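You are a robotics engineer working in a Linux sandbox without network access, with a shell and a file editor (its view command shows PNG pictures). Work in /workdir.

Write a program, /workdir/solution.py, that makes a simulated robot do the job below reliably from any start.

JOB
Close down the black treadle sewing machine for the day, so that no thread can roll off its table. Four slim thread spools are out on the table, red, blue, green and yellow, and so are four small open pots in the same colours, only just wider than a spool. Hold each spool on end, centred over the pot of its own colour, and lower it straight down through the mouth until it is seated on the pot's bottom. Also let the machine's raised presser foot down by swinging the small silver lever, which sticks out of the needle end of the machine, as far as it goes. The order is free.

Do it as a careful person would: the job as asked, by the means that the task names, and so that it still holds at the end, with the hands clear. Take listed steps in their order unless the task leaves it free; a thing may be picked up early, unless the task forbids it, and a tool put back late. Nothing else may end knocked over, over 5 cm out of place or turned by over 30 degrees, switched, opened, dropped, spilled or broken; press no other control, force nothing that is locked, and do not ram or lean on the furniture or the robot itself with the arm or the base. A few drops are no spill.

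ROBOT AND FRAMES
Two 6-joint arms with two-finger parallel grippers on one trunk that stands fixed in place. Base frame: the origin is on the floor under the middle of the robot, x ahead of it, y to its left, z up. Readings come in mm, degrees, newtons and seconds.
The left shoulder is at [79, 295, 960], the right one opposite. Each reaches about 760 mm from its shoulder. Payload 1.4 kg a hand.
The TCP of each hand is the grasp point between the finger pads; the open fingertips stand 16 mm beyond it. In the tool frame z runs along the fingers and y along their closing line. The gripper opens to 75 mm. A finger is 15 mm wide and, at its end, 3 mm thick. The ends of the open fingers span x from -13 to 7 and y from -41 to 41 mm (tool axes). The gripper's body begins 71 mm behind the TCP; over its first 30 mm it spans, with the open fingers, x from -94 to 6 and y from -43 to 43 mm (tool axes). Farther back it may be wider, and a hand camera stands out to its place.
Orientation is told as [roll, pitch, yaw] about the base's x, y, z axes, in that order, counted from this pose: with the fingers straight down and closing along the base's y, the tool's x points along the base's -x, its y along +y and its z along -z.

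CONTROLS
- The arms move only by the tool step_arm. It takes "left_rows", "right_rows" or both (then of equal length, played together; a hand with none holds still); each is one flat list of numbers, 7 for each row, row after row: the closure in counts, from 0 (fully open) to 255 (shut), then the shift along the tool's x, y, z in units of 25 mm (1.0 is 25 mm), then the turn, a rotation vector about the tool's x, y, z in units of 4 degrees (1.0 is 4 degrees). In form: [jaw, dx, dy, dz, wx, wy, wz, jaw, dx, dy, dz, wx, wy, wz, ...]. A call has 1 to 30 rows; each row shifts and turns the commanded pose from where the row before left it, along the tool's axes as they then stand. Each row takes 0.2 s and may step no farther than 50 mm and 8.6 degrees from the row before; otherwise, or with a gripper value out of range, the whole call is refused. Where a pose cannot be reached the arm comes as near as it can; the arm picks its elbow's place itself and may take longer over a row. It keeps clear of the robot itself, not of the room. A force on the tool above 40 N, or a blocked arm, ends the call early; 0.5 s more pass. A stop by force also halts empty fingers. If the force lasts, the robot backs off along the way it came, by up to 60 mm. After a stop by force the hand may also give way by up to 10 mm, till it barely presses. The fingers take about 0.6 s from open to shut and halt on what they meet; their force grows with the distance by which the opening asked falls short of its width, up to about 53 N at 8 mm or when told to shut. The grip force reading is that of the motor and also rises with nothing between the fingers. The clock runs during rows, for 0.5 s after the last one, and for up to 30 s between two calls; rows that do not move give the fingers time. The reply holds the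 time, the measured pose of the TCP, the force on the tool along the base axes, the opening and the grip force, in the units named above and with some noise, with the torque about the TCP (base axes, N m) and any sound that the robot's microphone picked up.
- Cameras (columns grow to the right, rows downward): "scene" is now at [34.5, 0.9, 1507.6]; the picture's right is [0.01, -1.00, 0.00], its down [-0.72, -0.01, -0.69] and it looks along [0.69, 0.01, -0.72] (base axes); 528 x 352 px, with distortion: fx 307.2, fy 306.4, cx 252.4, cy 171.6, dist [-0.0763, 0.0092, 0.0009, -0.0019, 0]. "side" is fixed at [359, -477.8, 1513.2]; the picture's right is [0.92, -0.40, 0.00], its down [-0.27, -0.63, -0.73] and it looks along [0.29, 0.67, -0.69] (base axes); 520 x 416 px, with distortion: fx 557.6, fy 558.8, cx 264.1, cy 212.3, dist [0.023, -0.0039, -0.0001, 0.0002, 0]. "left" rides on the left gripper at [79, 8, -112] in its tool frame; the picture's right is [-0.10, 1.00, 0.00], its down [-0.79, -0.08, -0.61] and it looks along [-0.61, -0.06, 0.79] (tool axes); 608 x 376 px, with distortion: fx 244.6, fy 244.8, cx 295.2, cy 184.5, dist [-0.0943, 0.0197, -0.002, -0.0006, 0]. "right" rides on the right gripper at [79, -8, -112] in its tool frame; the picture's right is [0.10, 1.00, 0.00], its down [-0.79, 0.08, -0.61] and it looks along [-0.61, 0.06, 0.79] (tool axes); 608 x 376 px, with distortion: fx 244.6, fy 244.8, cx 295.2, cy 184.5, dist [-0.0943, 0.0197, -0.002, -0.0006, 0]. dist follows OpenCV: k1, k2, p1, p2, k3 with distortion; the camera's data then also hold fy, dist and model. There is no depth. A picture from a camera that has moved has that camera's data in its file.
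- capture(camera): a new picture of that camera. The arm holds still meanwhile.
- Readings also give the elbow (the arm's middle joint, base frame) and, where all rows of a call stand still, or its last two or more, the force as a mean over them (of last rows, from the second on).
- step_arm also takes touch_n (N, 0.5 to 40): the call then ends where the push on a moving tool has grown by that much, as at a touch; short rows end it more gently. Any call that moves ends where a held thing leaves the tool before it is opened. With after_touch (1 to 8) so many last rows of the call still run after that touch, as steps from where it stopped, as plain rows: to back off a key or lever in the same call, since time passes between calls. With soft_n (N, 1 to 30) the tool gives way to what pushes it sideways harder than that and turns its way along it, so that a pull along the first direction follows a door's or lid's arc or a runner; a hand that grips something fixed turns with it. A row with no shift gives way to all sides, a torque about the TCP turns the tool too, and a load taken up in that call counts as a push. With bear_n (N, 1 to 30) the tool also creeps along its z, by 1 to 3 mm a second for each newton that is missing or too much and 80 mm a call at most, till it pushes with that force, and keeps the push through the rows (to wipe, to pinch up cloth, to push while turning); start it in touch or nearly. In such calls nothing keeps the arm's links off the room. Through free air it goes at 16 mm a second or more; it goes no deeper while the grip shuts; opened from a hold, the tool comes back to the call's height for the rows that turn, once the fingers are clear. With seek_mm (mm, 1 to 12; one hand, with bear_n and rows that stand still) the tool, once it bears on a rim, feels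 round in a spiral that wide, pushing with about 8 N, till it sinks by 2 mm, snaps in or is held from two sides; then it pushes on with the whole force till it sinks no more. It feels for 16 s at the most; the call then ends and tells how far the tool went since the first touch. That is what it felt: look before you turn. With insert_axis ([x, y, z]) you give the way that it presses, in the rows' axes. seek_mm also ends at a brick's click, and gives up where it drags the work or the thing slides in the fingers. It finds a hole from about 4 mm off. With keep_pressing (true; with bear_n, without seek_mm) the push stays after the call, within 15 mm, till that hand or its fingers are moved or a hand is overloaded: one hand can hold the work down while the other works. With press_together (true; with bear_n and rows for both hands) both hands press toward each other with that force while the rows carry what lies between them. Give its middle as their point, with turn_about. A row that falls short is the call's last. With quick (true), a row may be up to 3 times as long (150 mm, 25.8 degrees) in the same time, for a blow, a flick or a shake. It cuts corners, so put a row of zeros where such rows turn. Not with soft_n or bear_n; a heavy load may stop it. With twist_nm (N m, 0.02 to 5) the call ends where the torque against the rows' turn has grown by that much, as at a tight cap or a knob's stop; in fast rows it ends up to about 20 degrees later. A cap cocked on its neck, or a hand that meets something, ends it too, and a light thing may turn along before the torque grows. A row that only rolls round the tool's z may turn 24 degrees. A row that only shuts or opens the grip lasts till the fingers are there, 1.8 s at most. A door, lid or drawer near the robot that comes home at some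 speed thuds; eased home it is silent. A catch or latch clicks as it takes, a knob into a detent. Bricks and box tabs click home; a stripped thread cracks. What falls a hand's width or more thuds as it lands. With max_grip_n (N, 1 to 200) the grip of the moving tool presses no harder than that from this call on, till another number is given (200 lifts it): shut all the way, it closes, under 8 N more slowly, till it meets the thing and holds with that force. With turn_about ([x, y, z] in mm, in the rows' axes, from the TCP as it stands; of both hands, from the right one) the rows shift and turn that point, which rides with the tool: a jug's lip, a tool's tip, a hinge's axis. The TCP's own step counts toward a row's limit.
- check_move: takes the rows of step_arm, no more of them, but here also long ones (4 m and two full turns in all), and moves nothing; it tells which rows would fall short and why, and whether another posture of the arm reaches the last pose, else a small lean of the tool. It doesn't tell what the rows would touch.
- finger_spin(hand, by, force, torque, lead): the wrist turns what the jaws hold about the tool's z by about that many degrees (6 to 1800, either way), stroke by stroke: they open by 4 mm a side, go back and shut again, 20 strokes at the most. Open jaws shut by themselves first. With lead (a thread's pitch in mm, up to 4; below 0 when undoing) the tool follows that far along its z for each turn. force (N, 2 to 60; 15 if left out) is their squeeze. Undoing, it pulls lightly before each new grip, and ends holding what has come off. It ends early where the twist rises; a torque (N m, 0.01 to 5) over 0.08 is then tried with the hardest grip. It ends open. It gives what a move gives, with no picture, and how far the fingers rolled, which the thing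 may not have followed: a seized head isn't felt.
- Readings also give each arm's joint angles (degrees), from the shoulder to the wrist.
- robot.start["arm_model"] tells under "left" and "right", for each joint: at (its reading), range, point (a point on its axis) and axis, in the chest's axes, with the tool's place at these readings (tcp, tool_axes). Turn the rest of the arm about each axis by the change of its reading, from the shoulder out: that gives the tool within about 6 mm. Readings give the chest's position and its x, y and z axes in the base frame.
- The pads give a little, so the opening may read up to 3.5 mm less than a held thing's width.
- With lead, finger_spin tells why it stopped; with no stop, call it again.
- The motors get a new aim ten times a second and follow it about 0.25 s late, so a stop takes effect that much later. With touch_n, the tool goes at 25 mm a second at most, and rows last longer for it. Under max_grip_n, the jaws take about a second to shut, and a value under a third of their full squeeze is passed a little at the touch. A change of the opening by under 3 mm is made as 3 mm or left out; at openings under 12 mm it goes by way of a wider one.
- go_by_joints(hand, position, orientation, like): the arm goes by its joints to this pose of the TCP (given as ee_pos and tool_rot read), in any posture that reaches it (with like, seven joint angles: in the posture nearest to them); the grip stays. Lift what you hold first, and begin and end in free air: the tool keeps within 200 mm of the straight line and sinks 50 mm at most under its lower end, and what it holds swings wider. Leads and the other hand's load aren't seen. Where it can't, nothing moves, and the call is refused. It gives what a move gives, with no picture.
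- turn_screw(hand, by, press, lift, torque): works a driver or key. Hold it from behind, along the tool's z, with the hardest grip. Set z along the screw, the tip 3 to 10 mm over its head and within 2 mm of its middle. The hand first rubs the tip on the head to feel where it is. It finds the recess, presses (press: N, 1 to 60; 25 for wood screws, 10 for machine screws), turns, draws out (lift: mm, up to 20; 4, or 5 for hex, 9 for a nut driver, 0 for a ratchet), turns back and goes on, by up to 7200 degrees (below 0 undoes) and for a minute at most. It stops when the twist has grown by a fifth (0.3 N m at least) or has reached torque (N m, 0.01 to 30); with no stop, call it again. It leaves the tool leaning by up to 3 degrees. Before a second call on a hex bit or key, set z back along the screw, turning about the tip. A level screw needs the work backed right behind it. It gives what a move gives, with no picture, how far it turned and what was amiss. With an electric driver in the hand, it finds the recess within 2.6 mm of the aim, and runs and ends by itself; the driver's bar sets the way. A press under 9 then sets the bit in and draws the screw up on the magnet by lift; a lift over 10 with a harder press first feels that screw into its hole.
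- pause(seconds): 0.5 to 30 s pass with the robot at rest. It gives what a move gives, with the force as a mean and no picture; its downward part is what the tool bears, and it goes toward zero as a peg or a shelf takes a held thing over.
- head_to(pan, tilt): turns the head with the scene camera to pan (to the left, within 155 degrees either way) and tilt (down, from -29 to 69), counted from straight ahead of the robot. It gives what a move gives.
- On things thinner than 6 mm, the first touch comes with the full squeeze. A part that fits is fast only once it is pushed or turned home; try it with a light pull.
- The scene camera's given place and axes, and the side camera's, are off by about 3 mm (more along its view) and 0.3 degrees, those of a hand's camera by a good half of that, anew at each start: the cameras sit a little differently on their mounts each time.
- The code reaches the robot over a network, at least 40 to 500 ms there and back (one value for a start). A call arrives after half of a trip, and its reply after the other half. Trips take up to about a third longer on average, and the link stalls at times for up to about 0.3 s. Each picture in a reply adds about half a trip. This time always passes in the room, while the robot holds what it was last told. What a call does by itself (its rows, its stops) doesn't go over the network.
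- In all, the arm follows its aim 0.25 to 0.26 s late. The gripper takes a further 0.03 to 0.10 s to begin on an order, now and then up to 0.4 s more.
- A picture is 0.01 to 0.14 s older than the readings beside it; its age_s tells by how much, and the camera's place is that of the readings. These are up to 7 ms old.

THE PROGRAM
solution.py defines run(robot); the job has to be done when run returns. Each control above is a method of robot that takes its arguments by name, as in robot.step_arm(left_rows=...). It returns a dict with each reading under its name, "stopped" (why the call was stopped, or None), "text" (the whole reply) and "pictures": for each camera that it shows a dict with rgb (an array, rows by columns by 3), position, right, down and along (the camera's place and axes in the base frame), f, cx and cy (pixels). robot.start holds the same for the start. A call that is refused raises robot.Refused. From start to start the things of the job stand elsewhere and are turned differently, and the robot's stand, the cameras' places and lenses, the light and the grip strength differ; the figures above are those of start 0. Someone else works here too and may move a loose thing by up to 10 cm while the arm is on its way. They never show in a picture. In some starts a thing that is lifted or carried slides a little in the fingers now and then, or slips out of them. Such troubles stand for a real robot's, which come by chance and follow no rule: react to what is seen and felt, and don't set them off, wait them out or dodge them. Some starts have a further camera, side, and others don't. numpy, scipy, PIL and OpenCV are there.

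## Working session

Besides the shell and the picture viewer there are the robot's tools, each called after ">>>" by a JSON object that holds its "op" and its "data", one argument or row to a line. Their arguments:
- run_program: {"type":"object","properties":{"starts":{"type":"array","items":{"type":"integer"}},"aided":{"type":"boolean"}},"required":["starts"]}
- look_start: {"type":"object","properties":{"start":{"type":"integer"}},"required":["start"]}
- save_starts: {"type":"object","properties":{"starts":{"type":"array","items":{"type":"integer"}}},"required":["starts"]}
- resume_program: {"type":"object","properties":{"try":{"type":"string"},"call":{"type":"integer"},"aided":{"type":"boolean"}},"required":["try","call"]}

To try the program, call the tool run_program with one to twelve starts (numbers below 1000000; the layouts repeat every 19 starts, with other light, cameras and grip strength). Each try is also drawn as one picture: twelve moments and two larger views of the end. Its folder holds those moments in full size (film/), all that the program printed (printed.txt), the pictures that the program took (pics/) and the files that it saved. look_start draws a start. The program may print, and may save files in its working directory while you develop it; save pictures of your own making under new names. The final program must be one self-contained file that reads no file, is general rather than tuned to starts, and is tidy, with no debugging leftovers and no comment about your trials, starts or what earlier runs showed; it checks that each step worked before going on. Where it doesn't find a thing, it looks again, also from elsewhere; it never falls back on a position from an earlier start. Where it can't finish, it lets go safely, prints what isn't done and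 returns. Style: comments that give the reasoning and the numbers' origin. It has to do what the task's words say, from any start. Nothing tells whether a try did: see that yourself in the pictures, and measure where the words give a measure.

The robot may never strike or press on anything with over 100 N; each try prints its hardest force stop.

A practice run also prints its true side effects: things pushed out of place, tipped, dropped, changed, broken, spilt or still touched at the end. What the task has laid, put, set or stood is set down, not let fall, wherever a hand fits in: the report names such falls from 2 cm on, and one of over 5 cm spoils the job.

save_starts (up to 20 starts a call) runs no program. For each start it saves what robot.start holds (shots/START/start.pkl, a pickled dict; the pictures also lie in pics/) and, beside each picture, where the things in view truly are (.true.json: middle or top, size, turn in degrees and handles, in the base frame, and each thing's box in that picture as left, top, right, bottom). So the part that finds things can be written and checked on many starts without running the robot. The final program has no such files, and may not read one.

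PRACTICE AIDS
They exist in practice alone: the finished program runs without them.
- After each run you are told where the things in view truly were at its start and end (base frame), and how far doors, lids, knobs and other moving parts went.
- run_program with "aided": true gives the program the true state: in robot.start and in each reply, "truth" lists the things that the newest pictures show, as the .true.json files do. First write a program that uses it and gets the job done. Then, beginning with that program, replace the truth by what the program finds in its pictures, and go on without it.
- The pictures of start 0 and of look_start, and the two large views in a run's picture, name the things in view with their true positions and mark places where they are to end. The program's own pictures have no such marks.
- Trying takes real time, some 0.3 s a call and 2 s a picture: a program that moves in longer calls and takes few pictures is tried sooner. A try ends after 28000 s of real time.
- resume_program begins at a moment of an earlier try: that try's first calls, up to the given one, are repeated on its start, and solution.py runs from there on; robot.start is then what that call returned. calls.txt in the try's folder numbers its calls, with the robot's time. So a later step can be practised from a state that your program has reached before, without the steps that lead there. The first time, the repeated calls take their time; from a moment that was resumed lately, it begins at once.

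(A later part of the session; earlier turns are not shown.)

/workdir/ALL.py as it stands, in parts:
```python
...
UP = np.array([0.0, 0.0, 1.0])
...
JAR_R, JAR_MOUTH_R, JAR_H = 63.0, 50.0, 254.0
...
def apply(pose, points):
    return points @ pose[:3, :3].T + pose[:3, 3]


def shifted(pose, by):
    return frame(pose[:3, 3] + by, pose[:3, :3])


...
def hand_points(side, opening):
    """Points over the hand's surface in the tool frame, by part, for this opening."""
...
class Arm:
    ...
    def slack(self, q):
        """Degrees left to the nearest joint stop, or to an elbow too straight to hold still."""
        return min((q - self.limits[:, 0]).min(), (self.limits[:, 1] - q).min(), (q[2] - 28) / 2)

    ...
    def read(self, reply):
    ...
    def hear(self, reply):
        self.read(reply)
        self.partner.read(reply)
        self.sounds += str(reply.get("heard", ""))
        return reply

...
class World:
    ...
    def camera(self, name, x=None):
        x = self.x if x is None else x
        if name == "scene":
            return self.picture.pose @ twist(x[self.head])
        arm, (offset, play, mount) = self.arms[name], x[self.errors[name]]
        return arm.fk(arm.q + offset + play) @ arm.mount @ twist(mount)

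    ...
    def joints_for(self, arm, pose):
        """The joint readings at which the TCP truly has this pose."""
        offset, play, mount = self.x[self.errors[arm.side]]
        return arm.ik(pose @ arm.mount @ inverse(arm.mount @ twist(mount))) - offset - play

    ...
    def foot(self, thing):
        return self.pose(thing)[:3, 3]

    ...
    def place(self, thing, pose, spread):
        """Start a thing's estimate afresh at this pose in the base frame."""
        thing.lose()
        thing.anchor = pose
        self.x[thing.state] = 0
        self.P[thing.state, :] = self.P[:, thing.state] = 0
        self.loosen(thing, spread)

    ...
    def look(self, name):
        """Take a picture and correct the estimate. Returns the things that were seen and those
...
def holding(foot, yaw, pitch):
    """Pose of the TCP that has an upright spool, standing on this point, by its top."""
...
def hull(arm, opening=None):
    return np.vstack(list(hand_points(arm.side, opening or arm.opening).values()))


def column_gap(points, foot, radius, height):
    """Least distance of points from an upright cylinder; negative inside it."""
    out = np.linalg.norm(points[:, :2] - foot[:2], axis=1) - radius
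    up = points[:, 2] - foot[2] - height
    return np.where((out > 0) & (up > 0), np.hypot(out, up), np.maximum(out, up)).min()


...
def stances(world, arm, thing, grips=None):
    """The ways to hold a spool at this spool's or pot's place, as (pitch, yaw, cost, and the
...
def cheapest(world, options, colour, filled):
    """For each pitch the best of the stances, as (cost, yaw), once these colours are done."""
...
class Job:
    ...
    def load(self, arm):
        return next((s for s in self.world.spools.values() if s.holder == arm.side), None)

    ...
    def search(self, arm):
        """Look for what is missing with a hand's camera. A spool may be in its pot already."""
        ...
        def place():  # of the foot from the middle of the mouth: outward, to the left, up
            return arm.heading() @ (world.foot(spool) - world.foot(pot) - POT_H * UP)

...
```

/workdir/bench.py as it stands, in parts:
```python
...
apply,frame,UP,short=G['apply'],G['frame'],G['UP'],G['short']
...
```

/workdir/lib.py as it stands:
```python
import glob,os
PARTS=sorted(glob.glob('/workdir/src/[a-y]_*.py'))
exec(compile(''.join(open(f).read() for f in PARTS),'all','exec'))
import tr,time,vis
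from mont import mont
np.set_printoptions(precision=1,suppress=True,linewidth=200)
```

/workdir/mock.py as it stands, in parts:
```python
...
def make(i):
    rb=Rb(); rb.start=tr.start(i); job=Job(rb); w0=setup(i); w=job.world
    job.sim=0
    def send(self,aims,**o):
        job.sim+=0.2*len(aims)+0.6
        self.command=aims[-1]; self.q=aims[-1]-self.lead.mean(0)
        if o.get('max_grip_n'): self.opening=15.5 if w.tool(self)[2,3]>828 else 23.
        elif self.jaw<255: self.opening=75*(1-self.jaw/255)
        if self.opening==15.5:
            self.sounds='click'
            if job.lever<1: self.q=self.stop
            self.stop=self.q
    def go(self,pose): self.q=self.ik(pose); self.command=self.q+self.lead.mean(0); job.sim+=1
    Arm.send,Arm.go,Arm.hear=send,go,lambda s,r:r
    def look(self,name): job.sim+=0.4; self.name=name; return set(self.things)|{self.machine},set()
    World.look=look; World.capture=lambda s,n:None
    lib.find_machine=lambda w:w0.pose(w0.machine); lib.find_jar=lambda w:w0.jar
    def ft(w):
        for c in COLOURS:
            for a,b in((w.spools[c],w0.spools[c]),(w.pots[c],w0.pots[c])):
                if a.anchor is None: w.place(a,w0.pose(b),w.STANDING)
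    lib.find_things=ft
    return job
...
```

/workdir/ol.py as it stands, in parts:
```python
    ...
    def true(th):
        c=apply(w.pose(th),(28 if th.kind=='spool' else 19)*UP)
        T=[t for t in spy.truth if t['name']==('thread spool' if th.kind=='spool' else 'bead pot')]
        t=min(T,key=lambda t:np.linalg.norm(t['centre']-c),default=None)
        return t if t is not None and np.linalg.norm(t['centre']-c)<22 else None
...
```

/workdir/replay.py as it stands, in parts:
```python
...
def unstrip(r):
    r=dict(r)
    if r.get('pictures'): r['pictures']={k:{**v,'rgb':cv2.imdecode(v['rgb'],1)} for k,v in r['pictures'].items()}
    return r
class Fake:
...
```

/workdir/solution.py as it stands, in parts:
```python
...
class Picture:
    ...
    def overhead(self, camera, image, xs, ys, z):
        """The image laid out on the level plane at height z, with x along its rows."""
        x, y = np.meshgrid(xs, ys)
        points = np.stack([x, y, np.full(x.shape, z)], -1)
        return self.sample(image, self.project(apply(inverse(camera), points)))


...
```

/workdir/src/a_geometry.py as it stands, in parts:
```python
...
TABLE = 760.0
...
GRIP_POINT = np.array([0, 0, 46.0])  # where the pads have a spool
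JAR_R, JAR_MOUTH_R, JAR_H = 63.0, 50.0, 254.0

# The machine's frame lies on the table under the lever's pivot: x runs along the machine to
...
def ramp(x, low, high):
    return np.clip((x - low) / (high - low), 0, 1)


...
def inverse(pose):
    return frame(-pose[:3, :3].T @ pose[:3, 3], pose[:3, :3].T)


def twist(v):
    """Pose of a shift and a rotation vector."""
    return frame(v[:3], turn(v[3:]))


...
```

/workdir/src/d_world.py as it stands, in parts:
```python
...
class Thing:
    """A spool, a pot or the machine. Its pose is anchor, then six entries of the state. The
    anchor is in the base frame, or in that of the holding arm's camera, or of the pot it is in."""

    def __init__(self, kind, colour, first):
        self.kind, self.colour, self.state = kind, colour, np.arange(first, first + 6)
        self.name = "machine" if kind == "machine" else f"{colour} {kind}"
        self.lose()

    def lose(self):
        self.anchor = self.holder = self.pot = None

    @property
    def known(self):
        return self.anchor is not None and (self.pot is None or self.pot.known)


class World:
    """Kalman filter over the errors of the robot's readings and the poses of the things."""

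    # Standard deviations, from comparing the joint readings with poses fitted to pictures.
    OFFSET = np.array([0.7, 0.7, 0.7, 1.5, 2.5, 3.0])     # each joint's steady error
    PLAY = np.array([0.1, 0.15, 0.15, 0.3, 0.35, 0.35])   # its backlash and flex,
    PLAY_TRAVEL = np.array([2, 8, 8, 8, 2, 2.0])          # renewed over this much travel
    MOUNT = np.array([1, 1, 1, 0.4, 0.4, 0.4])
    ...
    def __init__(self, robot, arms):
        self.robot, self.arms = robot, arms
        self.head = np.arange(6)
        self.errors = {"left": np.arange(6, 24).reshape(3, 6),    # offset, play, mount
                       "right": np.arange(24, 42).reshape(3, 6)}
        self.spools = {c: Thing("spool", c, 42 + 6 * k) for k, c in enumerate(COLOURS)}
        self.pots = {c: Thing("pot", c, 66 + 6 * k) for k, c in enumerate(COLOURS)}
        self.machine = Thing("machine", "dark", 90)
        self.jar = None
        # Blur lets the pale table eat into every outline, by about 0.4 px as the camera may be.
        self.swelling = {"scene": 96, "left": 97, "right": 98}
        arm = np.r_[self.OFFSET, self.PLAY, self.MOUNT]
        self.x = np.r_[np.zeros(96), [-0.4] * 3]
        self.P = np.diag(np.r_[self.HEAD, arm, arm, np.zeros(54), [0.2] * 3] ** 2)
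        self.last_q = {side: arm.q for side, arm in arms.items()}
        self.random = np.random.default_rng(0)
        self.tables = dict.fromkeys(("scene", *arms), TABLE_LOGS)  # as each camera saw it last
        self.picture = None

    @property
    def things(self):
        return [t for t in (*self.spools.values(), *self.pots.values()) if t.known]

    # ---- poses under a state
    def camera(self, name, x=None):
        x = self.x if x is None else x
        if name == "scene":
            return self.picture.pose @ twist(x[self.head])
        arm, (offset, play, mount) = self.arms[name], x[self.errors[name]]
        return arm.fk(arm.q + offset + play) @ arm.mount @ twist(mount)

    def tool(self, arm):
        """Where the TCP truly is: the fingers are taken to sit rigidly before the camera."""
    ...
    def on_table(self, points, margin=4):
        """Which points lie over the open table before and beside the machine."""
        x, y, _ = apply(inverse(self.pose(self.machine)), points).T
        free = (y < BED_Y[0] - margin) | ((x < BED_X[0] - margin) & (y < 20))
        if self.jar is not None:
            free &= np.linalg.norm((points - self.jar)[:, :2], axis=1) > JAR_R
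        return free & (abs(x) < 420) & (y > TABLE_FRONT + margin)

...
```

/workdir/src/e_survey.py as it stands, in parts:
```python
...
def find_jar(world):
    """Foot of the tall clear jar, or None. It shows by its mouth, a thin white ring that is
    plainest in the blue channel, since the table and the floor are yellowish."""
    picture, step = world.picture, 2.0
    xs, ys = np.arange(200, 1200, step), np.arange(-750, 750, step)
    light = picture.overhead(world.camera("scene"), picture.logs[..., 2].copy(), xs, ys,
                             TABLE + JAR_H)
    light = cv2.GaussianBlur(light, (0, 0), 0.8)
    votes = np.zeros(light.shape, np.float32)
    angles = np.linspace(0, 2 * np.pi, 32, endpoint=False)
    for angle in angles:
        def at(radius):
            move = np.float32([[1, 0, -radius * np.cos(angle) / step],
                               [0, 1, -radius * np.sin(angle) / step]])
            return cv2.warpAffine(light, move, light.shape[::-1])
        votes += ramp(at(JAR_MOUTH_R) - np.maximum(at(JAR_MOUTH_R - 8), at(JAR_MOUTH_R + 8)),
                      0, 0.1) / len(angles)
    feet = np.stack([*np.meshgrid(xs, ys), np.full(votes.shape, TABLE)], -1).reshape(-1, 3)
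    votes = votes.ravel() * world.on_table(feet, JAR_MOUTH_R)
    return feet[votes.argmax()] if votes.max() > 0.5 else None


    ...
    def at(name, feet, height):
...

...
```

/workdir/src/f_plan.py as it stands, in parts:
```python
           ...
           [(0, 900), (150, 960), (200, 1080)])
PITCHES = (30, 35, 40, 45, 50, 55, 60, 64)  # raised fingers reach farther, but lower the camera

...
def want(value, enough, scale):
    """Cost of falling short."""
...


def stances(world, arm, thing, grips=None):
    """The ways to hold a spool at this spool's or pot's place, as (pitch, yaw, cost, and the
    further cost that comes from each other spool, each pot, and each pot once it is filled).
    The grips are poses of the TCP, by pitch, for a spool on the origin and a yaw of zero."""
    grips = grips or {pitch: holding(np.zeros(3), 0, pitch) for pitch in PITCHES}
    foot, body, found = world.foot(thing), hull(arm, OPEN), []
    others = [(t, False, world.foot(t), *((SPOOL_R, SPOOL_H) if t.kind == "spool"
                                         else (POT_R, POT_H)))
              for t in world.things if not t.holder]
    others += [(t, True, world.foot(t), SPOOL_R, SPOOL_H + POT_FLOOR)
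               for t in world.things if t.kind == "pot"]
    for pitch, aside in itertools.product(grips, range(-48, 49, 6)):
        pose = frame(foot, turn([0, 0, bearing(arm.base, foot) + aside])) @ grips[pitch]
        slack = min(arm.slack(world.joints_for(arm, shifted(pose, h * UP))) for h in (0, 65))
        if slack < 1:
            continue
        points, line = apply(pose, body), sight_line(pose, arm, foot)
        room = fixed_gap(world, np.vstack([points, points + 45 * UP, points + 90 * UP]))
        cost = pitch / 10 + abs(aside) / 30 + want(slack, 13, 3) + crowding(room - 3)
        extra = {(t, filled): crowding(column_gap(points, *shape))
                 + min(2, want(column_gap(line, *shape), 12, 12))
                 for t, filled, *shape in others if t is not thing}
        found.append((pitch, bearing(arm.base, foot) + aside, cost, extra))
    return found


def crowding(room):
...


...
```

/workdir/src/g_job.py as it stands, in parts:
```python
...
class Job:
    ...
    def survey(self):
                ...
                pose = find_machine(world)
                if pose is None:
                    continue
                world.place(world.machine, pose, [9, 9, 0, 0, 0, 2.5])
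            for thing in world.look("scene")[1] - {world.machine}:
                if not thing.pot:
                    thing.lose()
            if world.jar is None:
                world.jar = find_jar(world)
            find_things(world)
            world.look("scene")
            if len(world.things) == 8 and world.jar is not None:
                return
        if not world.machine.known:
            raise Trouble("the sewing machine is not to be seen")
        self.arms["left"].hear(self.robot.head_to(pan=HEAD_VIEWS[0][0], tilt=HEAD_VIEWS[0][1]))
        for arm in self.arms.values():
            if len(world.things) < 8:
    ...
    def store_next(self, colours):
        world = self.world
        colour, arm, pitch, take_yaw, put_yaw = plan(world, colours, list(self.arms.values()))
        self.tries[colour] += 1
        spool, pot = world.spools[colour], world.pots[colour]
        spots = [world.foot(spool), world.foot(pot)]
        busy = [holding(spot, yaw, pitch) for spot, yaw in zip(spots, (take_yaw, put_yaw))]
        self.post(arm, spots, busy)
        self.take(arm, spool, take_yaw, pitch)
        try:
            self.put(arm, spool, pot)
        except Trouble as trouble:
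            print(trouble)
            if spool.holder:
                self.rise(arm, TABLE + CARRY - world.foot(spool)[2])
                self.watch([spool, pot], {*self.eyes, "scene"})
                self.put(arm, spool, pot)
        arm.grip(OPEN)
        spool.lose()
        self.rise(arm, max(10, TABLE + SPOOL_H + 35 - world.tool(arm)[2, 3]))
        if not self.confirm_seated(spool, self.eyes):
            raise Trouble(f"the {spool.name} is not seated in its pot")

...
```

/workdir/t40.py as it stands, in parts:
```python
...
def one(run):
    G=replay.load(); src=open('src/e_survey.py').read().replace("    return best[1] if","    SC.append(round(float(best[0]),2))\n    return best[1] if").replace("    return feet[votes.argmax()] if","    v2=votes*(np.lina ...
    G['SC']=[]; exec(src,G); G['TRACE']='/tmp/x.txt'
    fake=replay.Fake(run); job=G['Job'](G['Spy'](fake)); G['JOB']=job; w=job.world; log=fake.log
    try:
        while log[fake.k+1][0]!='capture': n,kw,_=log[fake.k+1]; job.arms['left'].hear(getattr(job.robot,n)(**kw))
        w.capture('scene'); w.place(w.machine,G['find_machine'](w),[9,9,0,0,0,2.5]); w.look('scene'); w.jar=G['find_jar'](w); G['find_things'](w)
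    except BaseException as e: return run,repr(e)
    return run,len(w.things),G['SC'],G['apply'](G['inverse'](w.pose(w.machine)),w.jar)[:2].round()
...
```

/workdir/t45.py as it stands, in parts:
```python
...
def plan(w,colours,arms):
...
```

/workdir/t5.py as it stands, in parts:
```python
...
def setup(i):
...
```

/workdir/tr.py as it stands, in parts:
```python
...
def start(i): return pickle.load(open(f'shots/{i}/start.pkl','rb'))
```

```bash
cd /workdir && for h in 1 2 3 4 5 6 7 8 9 10; do PYTHONHASHSEED=$h OMP_NUM_THREADS=1 python3 t45.py > o.txt 2>&1; if ! grep -q "diverged at 6" o.txt; then echo seed $h; cat o.txt; break; fi; done
```

```text
seed 2
the blue spool has been moved
the green pot has been moved
the red spool has been moved
left offset [ 0.4 -0.6  1.7 -1.3  0.1 -1. ]
  yellow spool [654.9 -58.  760. ] {60: (19, -13), 64: (130, -13)}
      60 -13 19.0 slack [np.float64(8.4), np.float64(5.8)] q [ 34.5  73.   44.8   5.4 108.5  12.7] fixed 12.1 {}
      60 -19 15.8 slack [np.float64(10.2), np.float64(8.0)] q [ 33.3  71.3  48.5   2.3 102.4   8.7] fixed 12.1 {'green spool': 3, 'green pot': 5, 'green pot*': 3}
      60 -7 26.9 slack [np.float64(5.4), np.float64(2.0)] q [ 35.7  75.7  38.9  10.2 114.4  17. ] fixed 12.1 {}
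      60 -55 25.8 slack [np.float64(5.8), np.float64(2.4)] q [ 25.7  75.4  39.5   9.8  65.4 -14.9] fixed 12.1 {'green pot': 1}
      60 -49 18.6 slack [np.float64(8.6), np.float64(6.0)] q [ 26.8  72.7  45.2   5.2  71.3 -10.6] fixed 12.1 {'green spool': 5, 'green pot': 8, 'green pot*': 5}
      60 -25 14.5 slack [np.float64(11.3), np.float64(9.2)] q [32.  70.3 50.6  0.5 96.2  4.8] fixed 12.1 {'blue spool': 1, 'green spool': 7, 'blue pot': 4, 'green pot': 10, 'green pot*': 7}
  yellow pot [710.7 -79.8 760. ] {}
right offset [-0.4 -0.5  1.   0.5 -2.3  2.2]
  yellow spool [654.9 -58.  760. ] {45: (5, 22), 50: (5, 22), 55: (6, 22), 60: (13, 22), 64: (128, 22)}
      50 22 5.0 slack [np.float64(19.4), np.float64(16.7)] q [22.6 58.9 66.8  3.2 92.  -2.4] fixed 38.0 {}
      50 16 5.2 slack [np.float64(19.2), np.float64(16.4)] q [23.8 59.2 66.3  3.7 97.5  2.2] fixed 38.0 {}
      50 10 5.4 slack [np.float64(18.5), np.float64(15.7)] q [ 24.9  59.8  64.9   5.1 103.    6.9] fixed 38.0 {}
      55 22 5.5 slack [np.float64(23.5), np.float64(21.6)] q [22.6 56.8 75.  -7.8 92.  -2.4] fixed 25.4 {}
      45 22 5.3 slack [np.float64(14.2), np.float64(10.3)] q [22.5 62.5 56.4 15.  92.  -2.4] fixed 36.9 {}
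      50 28 5.2 slack [np.float64(19.2), np.float64(16.5)] q [21.3 59.1 66.4  3.7 86.5 -7. ] fixed 38.0 {}
  yellow pot [710.7 -79.8 760. ] {55: (136, 7), 60: (130, -5), 64: (129, -5)}
      60 -5 130.0 slack [np.float64(11.6), np.float64(9.4)] q [ 24.5  70.2  51.2   1.  117.2  13.2] fixed 1.7 {'yellow spool': 6}
      60 1 130.0 slack [np.float64(13.9), np.float64(12.0)] q [ 23.3  68.1  55.8  -3.1 111.1   9. ] fixed 0.9 {'yellow spool': 7}
      60 7 130.5 slack [np.float64(15.4), np.float64(13.7)] q [ 21.9  66.7  58.9  -5.9 104.8   5.1] fixed 0.5 {'yellow spool': 7}
      60 -11 133.0 slack [np.float64(8.2), np.float64(5.3)] q [ 25.7  73.3  44.4   6.9 123.2  17.8] fixed 2.9 {'yellow spool': 5}
      64 -11 129.9 slack [np.float64(12.1), np.float64(10.5)] q [ 26.2  71.1  52.1  -3.  124.9  15.8] fixed 1.6 {'yellow spool': 8}
      64 -5 129.0 slack [np.float64(15.0), np.float64(13.7)] q [ 25.   68.6  58.   -8.4 118.7  11.6] fixed 1.6 {'yellow spool': 10}
```

```bash
cd /workdir && cat tr.py; sed -n 1,30p t5.py; python3 - <<'E'
import sys; sys.path.insert(0,'/workdir')
import json,glob
for i in range(19):
    j=None;yp=None
    for f in glob.glob(f'/workdir/shots/{i}/pics/*.true.json'):
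        d=json.load(open(f)); d=d if isinstance(d,list) else d.get('things',d)
        for t in d:
            if 'jar' in t['name']: j=t
    print(i,j and {k:j[k] for k in j if k not in('box','name')})
E
```

```text
import json,glob,pickle
def truth(i):
    T=[]
    for f in sorted(glob.glob(f'shots/{i}/pics/*.true.json')):
        for t in json.load(open(f))['things']:
            if not any(u['name']==t['name'] and u['centre']==t['centre'] for u in T): T.append(t)
    return T
def start(i): return pickle.load(open(f'shots/{i}/start.pkl','rb'))
from lib import *
import an2,sys
def setup(i):
    s=tr.start(i)
    class Rb:
        start=s
    rb=Rb(); arms={k:Arm(rb,k) for k in('left','right')}; w=World(rb,arms); arms['left'].partner=arms['right']; arms['right'].partner=arms['left']; T=tr.truth(i)
    lv=[t for t in T if 'lever' in t['name']][0]
    M=frame(np.r_[lv['pivot'][:2],760],turn([0,0,np.degrees(np.arctan2(lv['axis'][1],lv['axis'][0]))]))
    w.place(w.machine,M,[5,5,0,0,0,2]); w.jar=apply(M,np.array([317,-223,0.]))
    for c,k,f,_ in an2.objects(i): w.place((w.spools if k=='spool' else w.pots)[c],frame(f),w.STANDING)
    return w
if __name__=='__main__':
  for i in range(19):
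    w=setup(i); left=list(COLOURS); o=[]; t0=time.time()
    while left:
        try: c,arm,p,y1,y2=plan(w,left,list(w.arms.values()))
        except Trouble as e: o.append(str(e)); break
        sp,pt=w.spools[c],w.pots[c]; other=[a for a in w.arms.values() if a is not arm][0]
        P=[holding(w.foot(sp),y1,p),holding(w.foot(pt),y2,p)]
        g=[gap(w,apply(q,hull(arm,OPEN)),(sp,)) if k==0 else gap(w,apply(q,hull(arm,OPEN)),(sp,pt)) for k,q in enumerate(P)]
        lo=lookout(w,other,[w.foot(sp),w.foot(pt)],P)
        o.append('%s%s p%d g%d/%d s%d lo%s'%(c[0],arm.side[0].upper(),p,*g,min(arm.ik(q)[2] for q in (P[0],shifted(P[0],65*UP),shifted(P[1],65*UP))),'-' if lo is None else '%d/%d'%(np.linalg.norm(apply(lo,LENS[other.side])-w.foot(pt)),np.degrees(np.arccos(lo[:3,1]@P[1][:3,1])))))
        w.seat(sp); left.remove(c)
    print(i,' | '.join(o),'%.1fs'%(time.time()-t0))
0 None
1 None
2 None
3 None
4 None
5 None
6 None
7 None
8 None
9 None
10 {'centre': [538.0, -370.0, 887.0], 'size': [132.0, 126.0, 255.0], 'yaw': -90.0, 'tilt': 0, 'foot_top_z': [760.0, 1015.0]}
11 None
12 {'centre': [538.0, -370.0, 887.0], 'size': [132.0, 126.0, 255.0], 'yaw': -90.0, 'tilt': 0, 'foot_top_z': [760.0, 1015.0]}
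13 None
14 None
15 None
16 None
17 None
18 None
```

```bash
cd /workdir && cat > t46.py <<'E'
from t5 import *
import re,glob
for f in sorted(glob.glob('runs/022_*/trace.txt')+glob.glob('runs/024_*/trace.txt')):
    i=int(re.search(r'start(\d+)',f).group(1))%19; w=setup(i)
    L=[l for l in open(f) if l.startswith('   est')]
    g=lambda l,k:np.array([float(x) for x in re.search(k+r' ?\[(.*?)\]',l).group(1).split()])[:2]
    M=w.foot(w.machine)[:2]; yp=w.foot(w.pots['yellow'])[:2]
    print(f[5:-10].ljust(16),'jar err',g(L[0],'jar')-w.jar[:2],'M err first',g(L[0],' M')-M,'last',g(L[-1],' M')-M,'yp err first',g(L[0],'yp')-yp,'jar-yp',round(np.linalg.norm(w.jar[:2]-yp)))
E
OMP_NUM_THREADS=1 python3 t46.py; python3 - <<'E'
import os; os.chdir('/workdir')
import sys; sys.path.insert(0,'.')
from t5 import *
for i in range(19):
    w=setup(i); r=[]
    for arm in w.arms.values():
        o=[stances(w,arm,t) for t in (w.spools['yellow'],w.pots['yellow'])]
        a,b=[cheapest(w,x,'yellow',{'red','blue','green'}) for x in o]
        r.append(min([round(a[p][0]+b[p][0]) for p in a if p in b],default=None))
    print(i,r,'jar-yp',round(np.linalg.norm(w.jar-w.foot(w.pots['yellow']))),'jar-ys',round(np.linalg.norm(w.jar-w.foot(w.spools['yellow']))))
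E
```

```text
022_start10609   jar err [ 7.5 -4.2] M err first [ 3.1 -2.3] last [ 14.7 -21.4] yp err first [ 4.7 -2. ] jar-yp 117
022_start11713   jar err [-10.5  -0.2] M err first [-5.  -4.1] last [-4.4 -2.8] yp err first [-4.9 -1.6] jar-yp 160
022_start12827   jar err [ 7.5 -0.2] M err first [ 8.4 -3.7] last [  0.8 -10. ] yp err first [ 8.6 -2.7] jar-yp 102
022_start5150    jar err [13.5 -5.2] M err first [8.4 0.2] last [-2.4 -2.2] yp err first [ 9.4 -0.5] jar-yp 147
022_start60008   jar err [-4.5  1.8] M err first [ 1.5 -1.2] last [-4.  -2.8] yp err first [0.  0.5] jar-yp 122
022_start6263    jar err [-9.  5.] M err first [-9.4 -1. ] last [-2.6  4.6] yp err first [-5.3  1.6] jar-yp 170
022_start7377    jar err [-14.5   5.8] M err first [-7.2  2.8] last [-2.5  1.9] yp err first [-8.5  5.9] jar-yp 120
022_start8481    jar err [ 5.5 -0.2] M err first [ 5.4 -1.1] last [ 15.4 -22.7] yp err first [4.1 0.5] jar-yp 117
022_start9090    jar err [1.5 3.8] M err first [5.5 0.8] last [-4.5 -8.4] yp err first [5.4 2.3] jar-yp 125
022_start9595    jar err [-2.5 -0.2] M err first [ 2.2 -4.4] last [-1.4 -8.4] yp err first [ 1.9 -2.7] jar-yp 112
024_start0       jar err [3.5 7.8] M err first [3.6 5.4] last [-0.7 -4.1] yp err first [5.7 6.1] jar-yp 112
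024_start1       jar err [-0.5 -3.2] M err first [ 0.5 -3.6] last [-4.1 -5.2] yp err first [ 0.3 -2.4] jar-yp 147
024_start10      jar err [ 5. -5.] M err first [ 5.  -3.4] last [-6.9 -0.8] yp err first [ 5.  -2.7] jar-yp 169
024_start12      jar err [-3.  7.] M err first [-0.7  0.9] last [-1.3  4.4] yp err first [1.6 3.3] jar-yp 170
024_start14      jar err [7.5 1.8] M err first [4.4 0.8] last [  7.  -21.1] yp err first [6.2 1.7] jar-yp 180
024_start17      jar err [-2.5  5.8] M err first [0.8 4.2] last [-8.2 -5.2] yp err first [3.5 5.4] jar-yp 128
024_start2       jar err [-18.5   9.8] M err first [-9.4  5.3] last [-8.4 -2.1] yp err first [-11.3   6.5] jar-yp 102
024_start5       jar err [-4.5  1.8] M err first [-1.8 -1. ] last [-2.3 -1.4] yp err first [-1.5  0.1] jar-yp 120
0 [None, 32] jar-yp 112 jar-ys 134
1 [None, 10] jar-yp 147 jar-ys 174
2 [None, 27] jar-yp 102 jar-ys 156
3 [None, 16] jar-yp 216 jar-ys 159
4 [None, 13] jar-yp 163 jar-ys 212
5 [None, 11] jar-yp 120 jar-ys 175
6 [None, 39] jar-yp 122 jar-ys 154
7 [None, 14] jar-yp 117 jar-ys 173
8 [None, 20] jar-yp 125 jar-ys 224
9 [None, 13] jar-yp 160 jar-ys 102
10 [37, 6] jar-yp 169 jar-ys 172
11 [None, 12] jar-yp 173 jar-ys 156
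12 [39, 6] jar-yp 170 jar-ys 147
13 [None, 19] jar-yp 118 jar-ys 170
14 [13, 11] jar-yp 180 jar-ys 222
15 [None, 10] jar-yp 142 jar-ys 183
16 [None, 21] jar-yp 126 jar-ys 120
17 [None, 29] jar-yp 128 jar-ys 174
18 [None, 14] jar-yp 161 jar-ys 136
```

```bash
cd /workdir && for r in 022_start8481 024_start14; do grep "   est" runs/$r/trace.txt | cut -c7-260 | sed 's/ 76[0-9]\.[0-9 ]\]/]/g'; done; python3 - <<'E'
import os; os.chdir('/workdir')
import sys; sys.path.insert(0,'.')
from t5 import *
for i in (8481%19,14):
    w=setup(i); print([(t.name,w.foot(t)[:2]) for t in w.pots.values()],w.foot(w.machine))
E
```

```text
 rs[510.7 148.2] bs[575.5 113.7] gs[625.1  83.8] ys[691.  -19.6] rp[442.7 156.5] bp[532.2  62.4] gp[596.8  39.7] yp[ 684.1 -106.5 ] M [721.4 216.9] jar [ 788. -164.  760.]
 rs[464.4 152.3] bs[580.3 108.1] gs[627.8  77.9] ys[691.2 -25.4] rp[463.4 152.5] bp[536.2  59.2] gp[598.2  35.4] yp[ 681.6 -109.7 ] M [725.1 207.9] jar [ 788. -164.  760.]
 rs[466.4 148.3] bs[537.9  56.8] gs[630.5  73.3] ys[694.  -30.5] rp[466.4 148.3] bp[537.9  57.4] gp[601.6  31.1] yp[ 684.9 -114.8 ] M [728.1 204.1] jar [ 788. -164.  760.]
 rs[466.6 144.4] bs[537.8  52.4] gs[630.2  68.2] ys[ 677.5 -118.6 ] rp[466.6 144.4] bp[537.5  52.5] gp[600.9  25.4] yp[ 675.2 -120.  ] M [729.  197.7] jar [ 788. -164.  760.]
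 rs[467.  143.7] bs[537.1  51.6] gs[595.6  19.9] ys[ 676.5 -121.4 ] rp[466.8 143.6] bp[537.1  51.4] gp[594.5  18.8] yp[ 676.1 -121.7 ] M [729.4 196.3] jar [ 788. -164.  760.]
 rs[468.9 143.6] bs[538.6  51.3] gs[595.9  18.3] ys[ 677.4 -122.3 ] rp[468.6 143.5] bp[538.6  51.2] gp[595.9  18.2] yp[ 677.  -122.6 ] M [731.4 195.3] jar [ 788. -164.  760.]
 rs[483.1 180.1] bs[541.2 131.6] gs[607.4  37.7] ys[653.5  16.4] rp[445.6 134.6] bp[481.1  73. ] gp[539.7  19.4] yp[626.2 -84.3] M [720.4 218.8] jar [ 790. -162.  760.]
 rs[486.8 175.7] bs[543.7 127.1] gs[607.8  33.6] ys[653.3  11.9] rp[448.7 130.9] bp[483.   69.7] gp[540.4  15.9] yp[624.7 -87.4] M [722.3 211.4] jar [ 790. -162.  760.]
 rs[490.5 174.3] bs[545.8 125.3] gs[543.5  15.8] ys[651.8   8.7] rp[450.  130.6] bp[484.3  69.7] gp[544.4  16.2] yp[620.6 -89.2] M [722.7 208.7] jar [ 790. -162.  760.]
 rs[490.1 173. ] bs[509.5  87.7 803.9] gs[544.9  14. ] ys[651.4   7.2] rp[451.5 129.2] bp[483.8  69. ] gp[545.   14.4] yp[620.5 -89.1] M [722.5 206.8] jar [ 790. -162.  760.]
 rs[489.9 173.1] bs[483.1  72.2] gs[545.1  13.8] ys[650.3   6.6] rp[451.5 129.5] bp[482.8  72.3] gp[545.2  14.1] yp[620.6 -89.2] M [722.8 206.6] jar [ 790. -162.  760.]
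 rs[486.7 171. ] bs[480.2  70. ] gs[542.5  11. ] ys[647.3   5.7] rp[448.2 126.9] bp[480.   70.2] gp[542.6  11.4] yp[619.5 -92.7] M [720.7 203.7] jar [ 790. -162.  760.]
 rs[445.  127.6] bs[480.3  69.3] gs[542.1   9.9] ys[648.5   3.7] rp[444.2 128.1] bp[480.2  69.6] gp[542.3  10.7] yp[617.9 -92.4] M [720.6 202.6] jar [ 790. -162.  760.]
 rs[445.2 126.9] bs[480.6  67.5] gs[542.2   7.7] ys[644.4   2.1] rp[444.8 126.9] bp[480.3  67.8] gp[542.3   8.4] yp[616.8 -95.6] M [721.9 199.3] jar [ 790. -162.  760.]
 rs[445.6 125.7] bs[481.1  66.7] gs[542.9   5. ] ys[609.3 -98.5] rp[445.8 125.4] bp[480.3  66.7] gp[542.8   6.4] yp[608.4 -98.5] M [722.9 196.9] jar [ 790. -162.  760.]
 rs[445.6 125.8] bs[481.1  66.7] gs[542.9   5. ] ys[608.6 -98.5] rp[445.9 125.5] bp[480.4  66.7] gp[542.8   6.4] yp[608.6 -98.7] M [723.  196.9] jar [ 790. -162.  760.]
[('red pot', array([438., 156.])), ('blue pot', array([527.,  62.])), ('green pot', array([591.,  40.])), ('yellow pot', array([ 680., -107.]))] [716. 218. 760.]
[('red pot', array([442., 134.])), ('blue pot', array([477.,  72.])), ('green pot', array([535.,  18.])), ('yellow pot', array([620., -86.]))] [716. 218. 760.]
```

```bash
cd /workdir && cat > t47.py <<'E'
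from t5 import *
for i in (2,0,6,17,9,7):
    w=setup(i); arm=w.arms['right']
    o=[stances(w,arm,t) for t in (w.spools['yellow'],w.pots['yellow'])]
    a,b=[cheapest(w,x,'yellow',{'red','blue','green'}) for x in o]
    p=min((p for p in a if p in b),key=lambda p:a[p][0]+b[p][0])
    for t,c in ((w.spools['yellow'],a),(w.pots['yellow'],b)):
        pose=holding(w.foot(t),c[p][1],p)
        print(i,t.name,'pitch',p,'yaw %.0f cost %.0f'%(c[p][1],c[p][0]),'slack %.0f'%arm.slack(w.joints_for(arm,shifted(pose,65*UP))),
          {k:[round(column_gap(apply(pose,hand_points('right',op)[k]),w.jar,JAR_R,JAR_H)) for op in (44,34,23)] for k in hand_points('right',44)},'other %.0f'%min(apply(pose,hull(arm,44))[:,2]-760))
E
OMP_NUM_THREADS=1 python3 t47.py; ls runs/024_start2/pics | tail -30 | tr '\n' ' '
```

```text
2 yellow spool pitch 60 yaw 22 cost 13 slack 23 {'finger': [108, 104, 98], 'other finger': [65, 69, 74], 'body': [67, 67, 67], 'wrist': [119, 119, 119], 'camera': [167, 167, 167]} other 12
2 yellow pot pitch 60 yaw 12 cost 15 slack 11 {'finger': [56, 51, 46], 'other finger': [11, 15, 20], 'body': [15, 15, 15], 'wrist': [71, 71, 71], 'camera': [121, 121, 121]} other 12
0 yellow spool pitch 60 yaw 17 cost 13 slack 29 {'finger': [76, 73, 69], 'other finger': [48, 50, 53], 'body': [68, 68, 68], 'wrist': [130, 130, 130], 'camera': [181, 181, 181]} other 12
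0 yellow pot pitch 60 yaw 19 cost 20 slack 5 {'finger': [70, 65, 60], 'other finger': [12, 16, 21], 'body': [12, 12, 12], 'wrist': [57, 57, 57], 'camera': [105, 105, 105]} other 12
6 yellow spool pitch 60 yaw 23 cost 26 slack 3 {'finger': [113, 108, 103], 'other finger': [48, 53, 58], 'body': [50, 50, 50], 'wrist': [81, 81, 81], 'camera': [122, 122, 122]} other 12
6 yellow pot pitch 60 yaw 19 cost 13 slack 17 {'finger': [75, 71, 65], 'other finger': [30, 34, 39], 'body': [32, 32, 32], 'wrist': [85, 85, 85], 'camera': [135, 135, 135]} other 12
17 yellow spool pitch 60 yaw 24 cost 13 slack 22 {'finger': [129, 124, 119], 'other finger': [80, 84, 89], 'body': [80, 80, 80], 'wrist': [125, 125, 125], 'camera': [170, 170, 170]} other 12
17 yellow pot pitch 60 yaw 21 cost 16 slack 8 {'finger': [86, 81, 76], 'other finger': [27, 32, 37], 'body': [28, 28, 28], 'wrist': [69, 69, 69], 'camera': [115, 115, 115]} other 12
9 yellow spool pitch 55 yaw -8 cost 8 slack 12 {'finger': [38, 36, 33], 'other finger': [20, 21, 22], 'body': [38, 38, 38], 'wrist': [97, 97, 97], 'camera': [161, 161, 161]} other 25
9 yellow pot pitch 55 yaw 21 cost 6 slack 23 {'finger': [110, 105, 100], 'other finger': [68, 72, 77], 'body': [67, 67, 67], 'wrist': [117, 117, 117], 'camera': [178, 178, 178]} other 25
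7 yellow spool pitch 55 yaw 24 cost 8 slack 8 {'finger': [130, 125, 119], 'other finger': [68, 72, 78], 'body': [69, 69, 69], 'wrist': [100, 100, 100], 'camera': [150, 150, 150]} other 25
7 yellow pot pitch 55 yaw 17 cost 6 slack 20 {'finger': [63, 59, 55], 'other finger': [27, 31, 35], 'body': [33, 33, 33], 'wrist': [90, 90, 90], 'camera': [155, 155, 155]} other 25
231_right.json 231_right.png 243_scene.json 243_scene.png 244_scene.json 244_scene.png 248_scene.json 248_scene.png 249_scene.json 249_scene.png 253_scene.json 253_scene.png 254_scene.json 254_scene.png 258_scene.json 258_scene.png 259_scene.json 259_scene.png 263_scene.json 263_scene.png 264_scene.json 264_scene.png 268_scene.json 268_scene.png 269_scene.json 269_scene.png 273_scene.json 273_scene.png 274_scene.json 274_scene.png 
```

```bash
cd /workdir
cat > t48.py <<'E'
import replay,sys,re,numpy as np,t5,contextlib,io
for run in sys.argv[1:]:
    G=replay.load(open('x5.py').read() if run.startswith('024') else ''); w0=t5.setup(int(re.search(r'start(\d+)',run).group(1))%19)
    FJ=G['find_jar']; S={}
    def fj(w):
        j=FJ(w)
        if j is not None:
            S['M']=G['apply'](G['inverse'](w.pose(w.machine)),j); S['ray']=(w.picture.pose,G['apply'](G['inverse'](w.camera('scene')),j+254*G['UP']))
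        return j
    G['find_jar']=fj; T=G['Job'].take
    def take(self,arm,spool,*a):
        if spool.colour=='yellow':
            w=self.world; true=w0.jar-w0.foot(w0.pots['yellow'])+w.foot(w.pots['yellow'])
            c=S['ray'][0]@G['twist'](w.x[w.head]); d=c[:3,:3]@S['ray'][1]; ray=c[:3,3]+d*(1014-c[2,3])/d[2]
            print(run.ljust(16),'fixed',(w.jar-true)[:2],'machine',(G['apply'](w.pose(w.machine),S['M'])-true)[:2],'ray',(ray-true)[:2],flush=True); raise SystemExit
        return T(self,arm,spool,*a)
    G['Job'].take=take
    try: G['run'](replay.Fake(run))
    except SystemExit: pass
E
R=$(ls runs | grep ^022_); (OMP_NUM_THREADS=1 python3 t48.py $(echo "$R" | head -5) > o1.txt 2>&1 &  OMP_NUM_THREADS=1 python3 t48.py $(echo "$R" | tail -5) > o2.txt 2>&1; wait); cat o1.txt o2.txt
```

```text
022_start10609   fixed [3.8 2.4] machine [  2.7 -11.4] ray [-2.  -6.2]
022_start11713   fixed [-6.8 -2.2] machine [-3.1  0.5] ray [-4.1  0.8]
022_start12827   fixed [12.3  5.6] machine [-2.2 -1.1] ray [-4.2  3.1]
022_start5150    fixed [14.6 -8.1] machine [ 3.8 -9.7] ray [-2.2 -3.2]
022_start60008   fixed [1.3 3.7] machine [-4.4 -0.5] ray [-6.2  3. ]
022_start6263    fixed [-7.4  1.5] machine [-2.9  3.4] ray [-4.  4.]
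022_start7377    fixed [-8.9  0.9] machine [-6.8 -3. ] ray [-8.2  0.1]
022_start8481    fixed [-0.2  8.5] machine [-0.2 -6.5] ray [-2.8 -2.6]
022_start9090    fixed [7.8 7.3] machine [-4.  -1.2] ray [-7.2  3.3]
022_start9595    fixed [2.3 4.3] machine [-4.7 -1.4] ray [-7.5  2.8]
```

```bash
cd /workdir && python3 - <<'E'
def rep(f,a,b):
    s=open(f).read(); assert s.count(a)==1,(f,a); open(f,'w').write(s.replace(a,b))
rep('src/a_geometry.py','JAR_R, JAR_MOUTH_R, JAR_H = 63.0, 50.0, 254.0\n','JAR_R, JAR_H, JAR_RIM_R, JAR_RIM_H = 63.0, 255.0, 50.0, 251.0\n')
rep('src/d_world.py','        self.jar = None\n','        self.jar_sight = None  # the head\'s pose as read, and the jar\'s rim in that frame\n')
rep('src/d_world.py','''    # ---- poses under a state
''','''    @property
    def jar(self):
        """Foot of the jar, or None. A hand may have to pass it by 10 mm, so its place follows
        the head's errors as they become known."""
        if self.jar_sight is None:
            return None
        head = self.jar_sight[0] @ twist(self.x[self.head])
        eye, ray = head[:3, 3], head[:3, :3] @ self.jar_sight[1]
        return eye + ray * (TABLE + JAR_RIM_H - eye[2]) / ray[2] - JAR_RIM_H * UP

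    # ---- poses under a state
''')
rep('src/e_survey.py','''    """Foot of the tall clear jar, or None. It shows by its mouth, a thin white ring that is
    plainest in the blue channel, since the table and the floor are yellowish."""
''','''    """Find the tall clear jar in the head's picture. It shows by its rim, a thin white ring that
    is plainest in the blue channel, since the table and the floor are yellowish."""
''')
rep('src/e_survey.py','''    light = picture.overhead(world.camera("scene"), picture.logs[..., 2].copy(), xs, ys,
                             TABLE + JAR_H)
''','''    head = world.camera("scene")
    light = picture.overhead(head, picture.logs[..., 2].copy(), xs, ys, TABLE + JAR_RIM_H)
''')
rep('src/e_survey.py','''        votes += ramp(at(JAR_MOUTH_R) - np.maximum(at(JAR_MOUTH_R - 8), at(JAR_MOUTH_R + 8)),
''','''        votes += ramp(at(JAR_RIM_R) - np.maximum(at(JAR_RIM_R - 8), at(JAR_RIM_R + 8)),
''')
rep('src/e_survey.py','''    votes = votes.ravel() * world.on_table(feet, JAR_MOUTH_R)
    return feet[votes.argmax()] if votes.max() > 0.5 else None
''','''    votes = votes.ravel() * world.on_table(feet, JAR_RIM_R)
    if votes.max() > 0.5:
        world.jar_sight = picture.pose, apply(inverse(head), feet[votes.argmax()] + JAR_RIM_H * UP)
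''')
rep('src/g_job.py','                world.jar = find_jar(world)\n','                find_jar(world)\n')
rep('src/g_job.py','{*self.eyes, "scene"}','[*self.eyes, "scene"]')
rep('src/f_plan.py','PITCHES = (30, 35, 40, 45, 50, 55, 60, 64)','PITCHES = (30, 35, 40, 45, 50, 55, 60)')
rep('src/f_plan.py','''        cost = pitch / 10 + abs(aside) / 30 + want(slack, 13, 3) + crowding(room - 3)
''','''        # Unlike a spool, the fixed things do not topple at a graze.
        cost = (pitch / 10 + abs(aside) / 30 + want(slack, 13, 3)
                + want(room, 25, 5) + 100 * (room < 1))
''')
rep('t5.py',"w.jar=apply(M,np.array([317,-223,0.]))","w.jar_sight=(frame(apply(M,np.array([317,-223,JAR_RIM_H+100.]))),np.array([0,0,-100.]))")
rep('mock.py',"lib.find_jar=lambda w:w0.jar","lib.find_jar=lambda w:setattr(w,'jar_sight',w0.jar_sight)")
E
grep -n "JAR_MOUTH\|\.jar\b" src/[a-y]*.py bench.py | cut -c1-150; ./build.sh final; awk 'length>100' solution.py | wc -l; OMP_NUM_THREADS=1 python3 mock.py 2 10; cat bench.py
```

```text
src/d_world.py:100:        if self.jar is not None:
src/d_world.py:101:            free &= np.linalg.norm((points - self.jar)[:, :2], axis=1) > JAR_R
src/e_survey.py:75:    if world.jar is not None:  # it holds coloured thread, which seems to stand behind it
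src/e_survey.py:77:        rays, jar = (poses[:, :3, 3] - eye)[:, :2], (world.jar - eye)[:2]
src/f_plan.py:49:    if world.jar is not None:
src/f_plan.py:50:        gaps.append(column_gap(points, world.jar, JAR_R, JAR_H))
src/g_job.py:107:            if world.jar is None:
src/g_job.py:111:            if len(world.things) == 8 and world.jar is not None:
bench.py:52:    w.place(w.machine,pose,[9,9,0,0,0,2.5]); w.look('scene'); w.jar=G['find_jar'](w); G['find_things'](w); w.look('scene'); out=[(d,short(
1692 solution.py
0
2 sim 372 {'red': 1, 'blue': 1, 'green': 1, 'yellow': 1} -12.0 8s
10 sim 380 {'red': 1, 'blue': 1, 'green': 1, 'yellow': 1} -15.0 9s
set down [581.   2. 822.] [581. -28. 760.]
search ok
# bench.py edges|find|starts : colour benches on ds/ and shots/
import sys,glob,pickle,os,json,numpy as np,cv2,replay,ds,collections
from multiprocessing import Pool
G=replay.load(); G['TRACE']='/tmp/bench.txt'
if os.environ.get('PATCH'): exec(os.environ['PATCH'],G)
apply,frame,UP,short=G['apply'],G['frame'],G['UP'],G['short']
_fs=G['find_standing']; SC={}
def fs(w,t):
    r=_fs(w,t)
    if r[1] is not None: SC[tuple(r[1][:2,3].round(3))]=r[0]
    return r
G['find_standing']=fs
sc=lambda t:round(float(SC.get(tuple(t.anchor[:2,3].round(3)),0)),2) if t.known else 0
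def edges(f):
    D=pickle.load(open(f,'rb')); w=None; out=[]; rng=np.random.default_rng(0)
    for S in D[1::2]+D[2::4]:
        w=ds.restore(G,S,w); views=w.clear_views(w.x); p=w.picture
        def share(t,pose,reach):
            parts=[p.edges(c,px,nr,reach) for c,pts,nr,px in w.contours(t,pose,views[t])]
            if not parts: return 0,0,0,0
            o,tel=(np.concatenate(x) for x in zip(*parts)); o=o-w.x[w.swelling[w.name]]
            return (abs(o)<1.5).sum(),tel.sum(),(abs(o)>=1.5).sum(),np.nan_to_num(o*(abs(o)<1.5)).sum()
        for t in w.things:
            if t.pot: continue
            pose=w.seen_from(t); g,n,_,bias=share(t,pose,2)
            if n<14: continue
            g9,n9,bad9,_=share(t,pose,9); a=rng.uniform(0,6.3); gg,gn,_,_=share(t,pose@frame([45*np.cos(a),45*np.sin(a),0]),2)
            out.append((f[3:-4],S['n'],w.name,short(t),g/n,bad9/max(n9,1),gg/gn if gn>=18 else np.nan,n,bias/max(g,1)))
    return out
def find(f):
    D=pickle.load(open(f,'rb')); w=None; out=[]; k=0
    for S in D[1:]:
        k+=1
        if S['name']!='scene' and k%5: continue
        w=ds.restore(G,S,w)
        if any(t.holder for t in w.things): continue
        true={t:w.foot(t) for t in w.things if not t.pot and not w.spools[t.colour].pot}
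        for t in true: t.lose()
        G['find_things'](w)
        for t,ft in true.items():
            vis=S['counts'].get(short(t),(0,0))[1]>=(18 if w.name=='scene' else 45)
            e=np.linalg.norm(w.foot(t)-ft) if t.known else np.nan
            out.append((f[3:-4],S['n'],w.name,short(t),vis,e,sc(t)))
    return out
def starts(d):
    st=pickle.load(open(d+'/start.pkl','rb')); T=json.load(open(d+'/pics/000_scene.true.json'))['things']
    class R:
        start=st; n=0
        def capture(s,camera): return st
    job=G['Job'](R()); w=job.world; w.capture('scene'); pose=G['find_machine'](w)
    if pose is None: return [(d,'nomachine')]
    w.place(w.machine,pose,[9,9,0,0,0,2.5]); w.look('scene'); w.jar=G['find_jar'](w); G['find_things'](w); w.look('scene'); out=[(d,short(t),'share',c[0]/c[1]) for t,c in w.counts.items() if c[1]>=14]
    left=[t for t in T if t['name'] in('thread spool','bead pot')]
    for t in w.things:
        c=[q for q in left if (q['name']=='thread spool')==(t.kind=='spool') and np.linalg.norm((q['centre']-w.foot(t))[:2])<16]
        if c: left.remove(c[0])
        out.append((d,short(t),'ok' if c else 'WRONG',sc(t)))
    for q in left:
        b=q.get('box'); hid=w.blocked[max(b[1]-2,0):b[3]+2,max(b[0]-2,0):b[2]+2].mean() if b else 1
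        out.append((d,q['name'],'hidden' if hid>0.02 else 'MISSED',q['centre']))
    return out
if __name__=='__main__':
  for mode in sys.argv[1:]:
    files=sorted(glob.glob('shots/*' if mode=='starts' else 'ds/*.pkl'))
    with Pool(2) as p: R=sum(p.map(globals()[mode],files,1),[])
    pickle.dump(R,open(f'bench_{mode}.pkl','wb'))
    if mode=='edges':
        for th in 'rs rp bs bp gs gp ys yp'.split():
            print(th,end=' ')
            for cam in ('left','right'):
                A=np.array([r[4:] for r in R if r[3]==th and r[2]==cam])
                print('| %s n%4d mean %.2f <.6 %4.1f%% <.45 %4.1f%% bad9 %.3f ghost>.3 %4.1f%% b%5.2f'%(cam[0],len(A),A[:,0].mean(),100*(A[:,0]<.6).mean(),100*(A[:,0]<.45).mean(),A[:,1].mean(),100*np.mean(A[np.isfinite(A[:,2]),2]>.3),A[:,4].mean()),end=' ')
            print()
    elif mode=='find':
        for cam in ('scene','left','right'):
            print(cam,*['%s %d/%d/%d'%(th,*[sum(1 for r in R if r[2]==cam and r[3]==th and t(r)) for t in (lambda r:r[5]<14,lambda r:r[4] and np.isnan(r[5]),lambda r:r[5]>=14)]) for th in 'rs rp bs bp gs gp ys yp'.split()],'(ok/missed/wrong) ok scores',np.percentile([r[6] for r in R if r[2]==cam and r[5]<14],[0,2,10,50])*100,'wrong',[r[6] for r in R if r[2]==cam and r[5]>=14])
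    else:
        print(*['%s %.2f/%.2f'%(th,np.mean(v),np.percentile(v,5)) for th in 'rs rp bs bp gs gp ys yp'.split() for v in [[r[3] for r in R if r[1]==th and r[2]=='share']]]); print(*['%s %s'%(th,100*np.percentile([r[3] for r in R if r[1]==th and r[2]=='ok'],[0,10,50])) for th in 'rs rp bs bp gs gp ys yp'.split()]); print(collections.Counter(r[2] if len(r)>2 else r[1] for r in R)); print([r for r in R if len(r)<3 or r[2] in('WRONG','MISSED')])
```

```bash
cd /workdir && sed -i "s/w.jar=G\['find_jar'\](w);/G['find_jar'](w);/" bench.py && cat > t49.py <<'E'
import replay,sys,re,glob,pickle,numpy as np,t5
from multiprocessing import Pool
def one(f):
    G=replay.load(); log=pickle.load(open(f,'rb')); w0=t5.setup(int(re.search(r'start(\d+)',f).group(1))%19)
    caps=[r for n,k,r in log if n=='capture' and k['camera']=='scene']
    if not caps: return
    k0=[i for i,(n,k,r) in enumerate(log) if n=='capture' and k['camera']=='scene'][0]
    class R:
        start=replay.unstrip(log[0][2]); n=0
        def capture(s,camera): return replay.unstrip(caps[0])
    job=G['Job'](R()); w=job.world; job.arms['left'].hear(log[k0-1][2]); w.capture('scene'); pose=G['find_machine'](w)
    if pose is None: return f,'no machine'
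    w.place(w.machine,pose,[9,9,0,0,0,2.5]); w.look('scene'); G['find_jar'](w); G['find_things'](w); w.look('scene')
    if w.jar is None or len(w.things)<8: return f,'jar',w.jar,len(w.things)
    return (w.jar-w.foot(w.pots['yellow'])-w0.jar+w0.foot(w0.pots['yellow']))[:2]
with Pool(2) as p: R=p.map(one,sorted(sum((glob.glob(f'runs/{r}_*/log.pkl') for r in ('016','019','022','024')),[])),1)
A=np.array([r for r in R if isinstance(r,np.ndarray)]); print(len(R),len(A),A.mean(0),A.std(0),abs(A).max(0),[r for r in R if not isinstance(r,np.ndarray)])
E
OMP_NUM_THREADS=1 python3 t49.py 2>&1 | tail -5
```

```text
40 39 [ 2.2 -0.9] [2.7 2. ] [8.6 4.6] [None]
```

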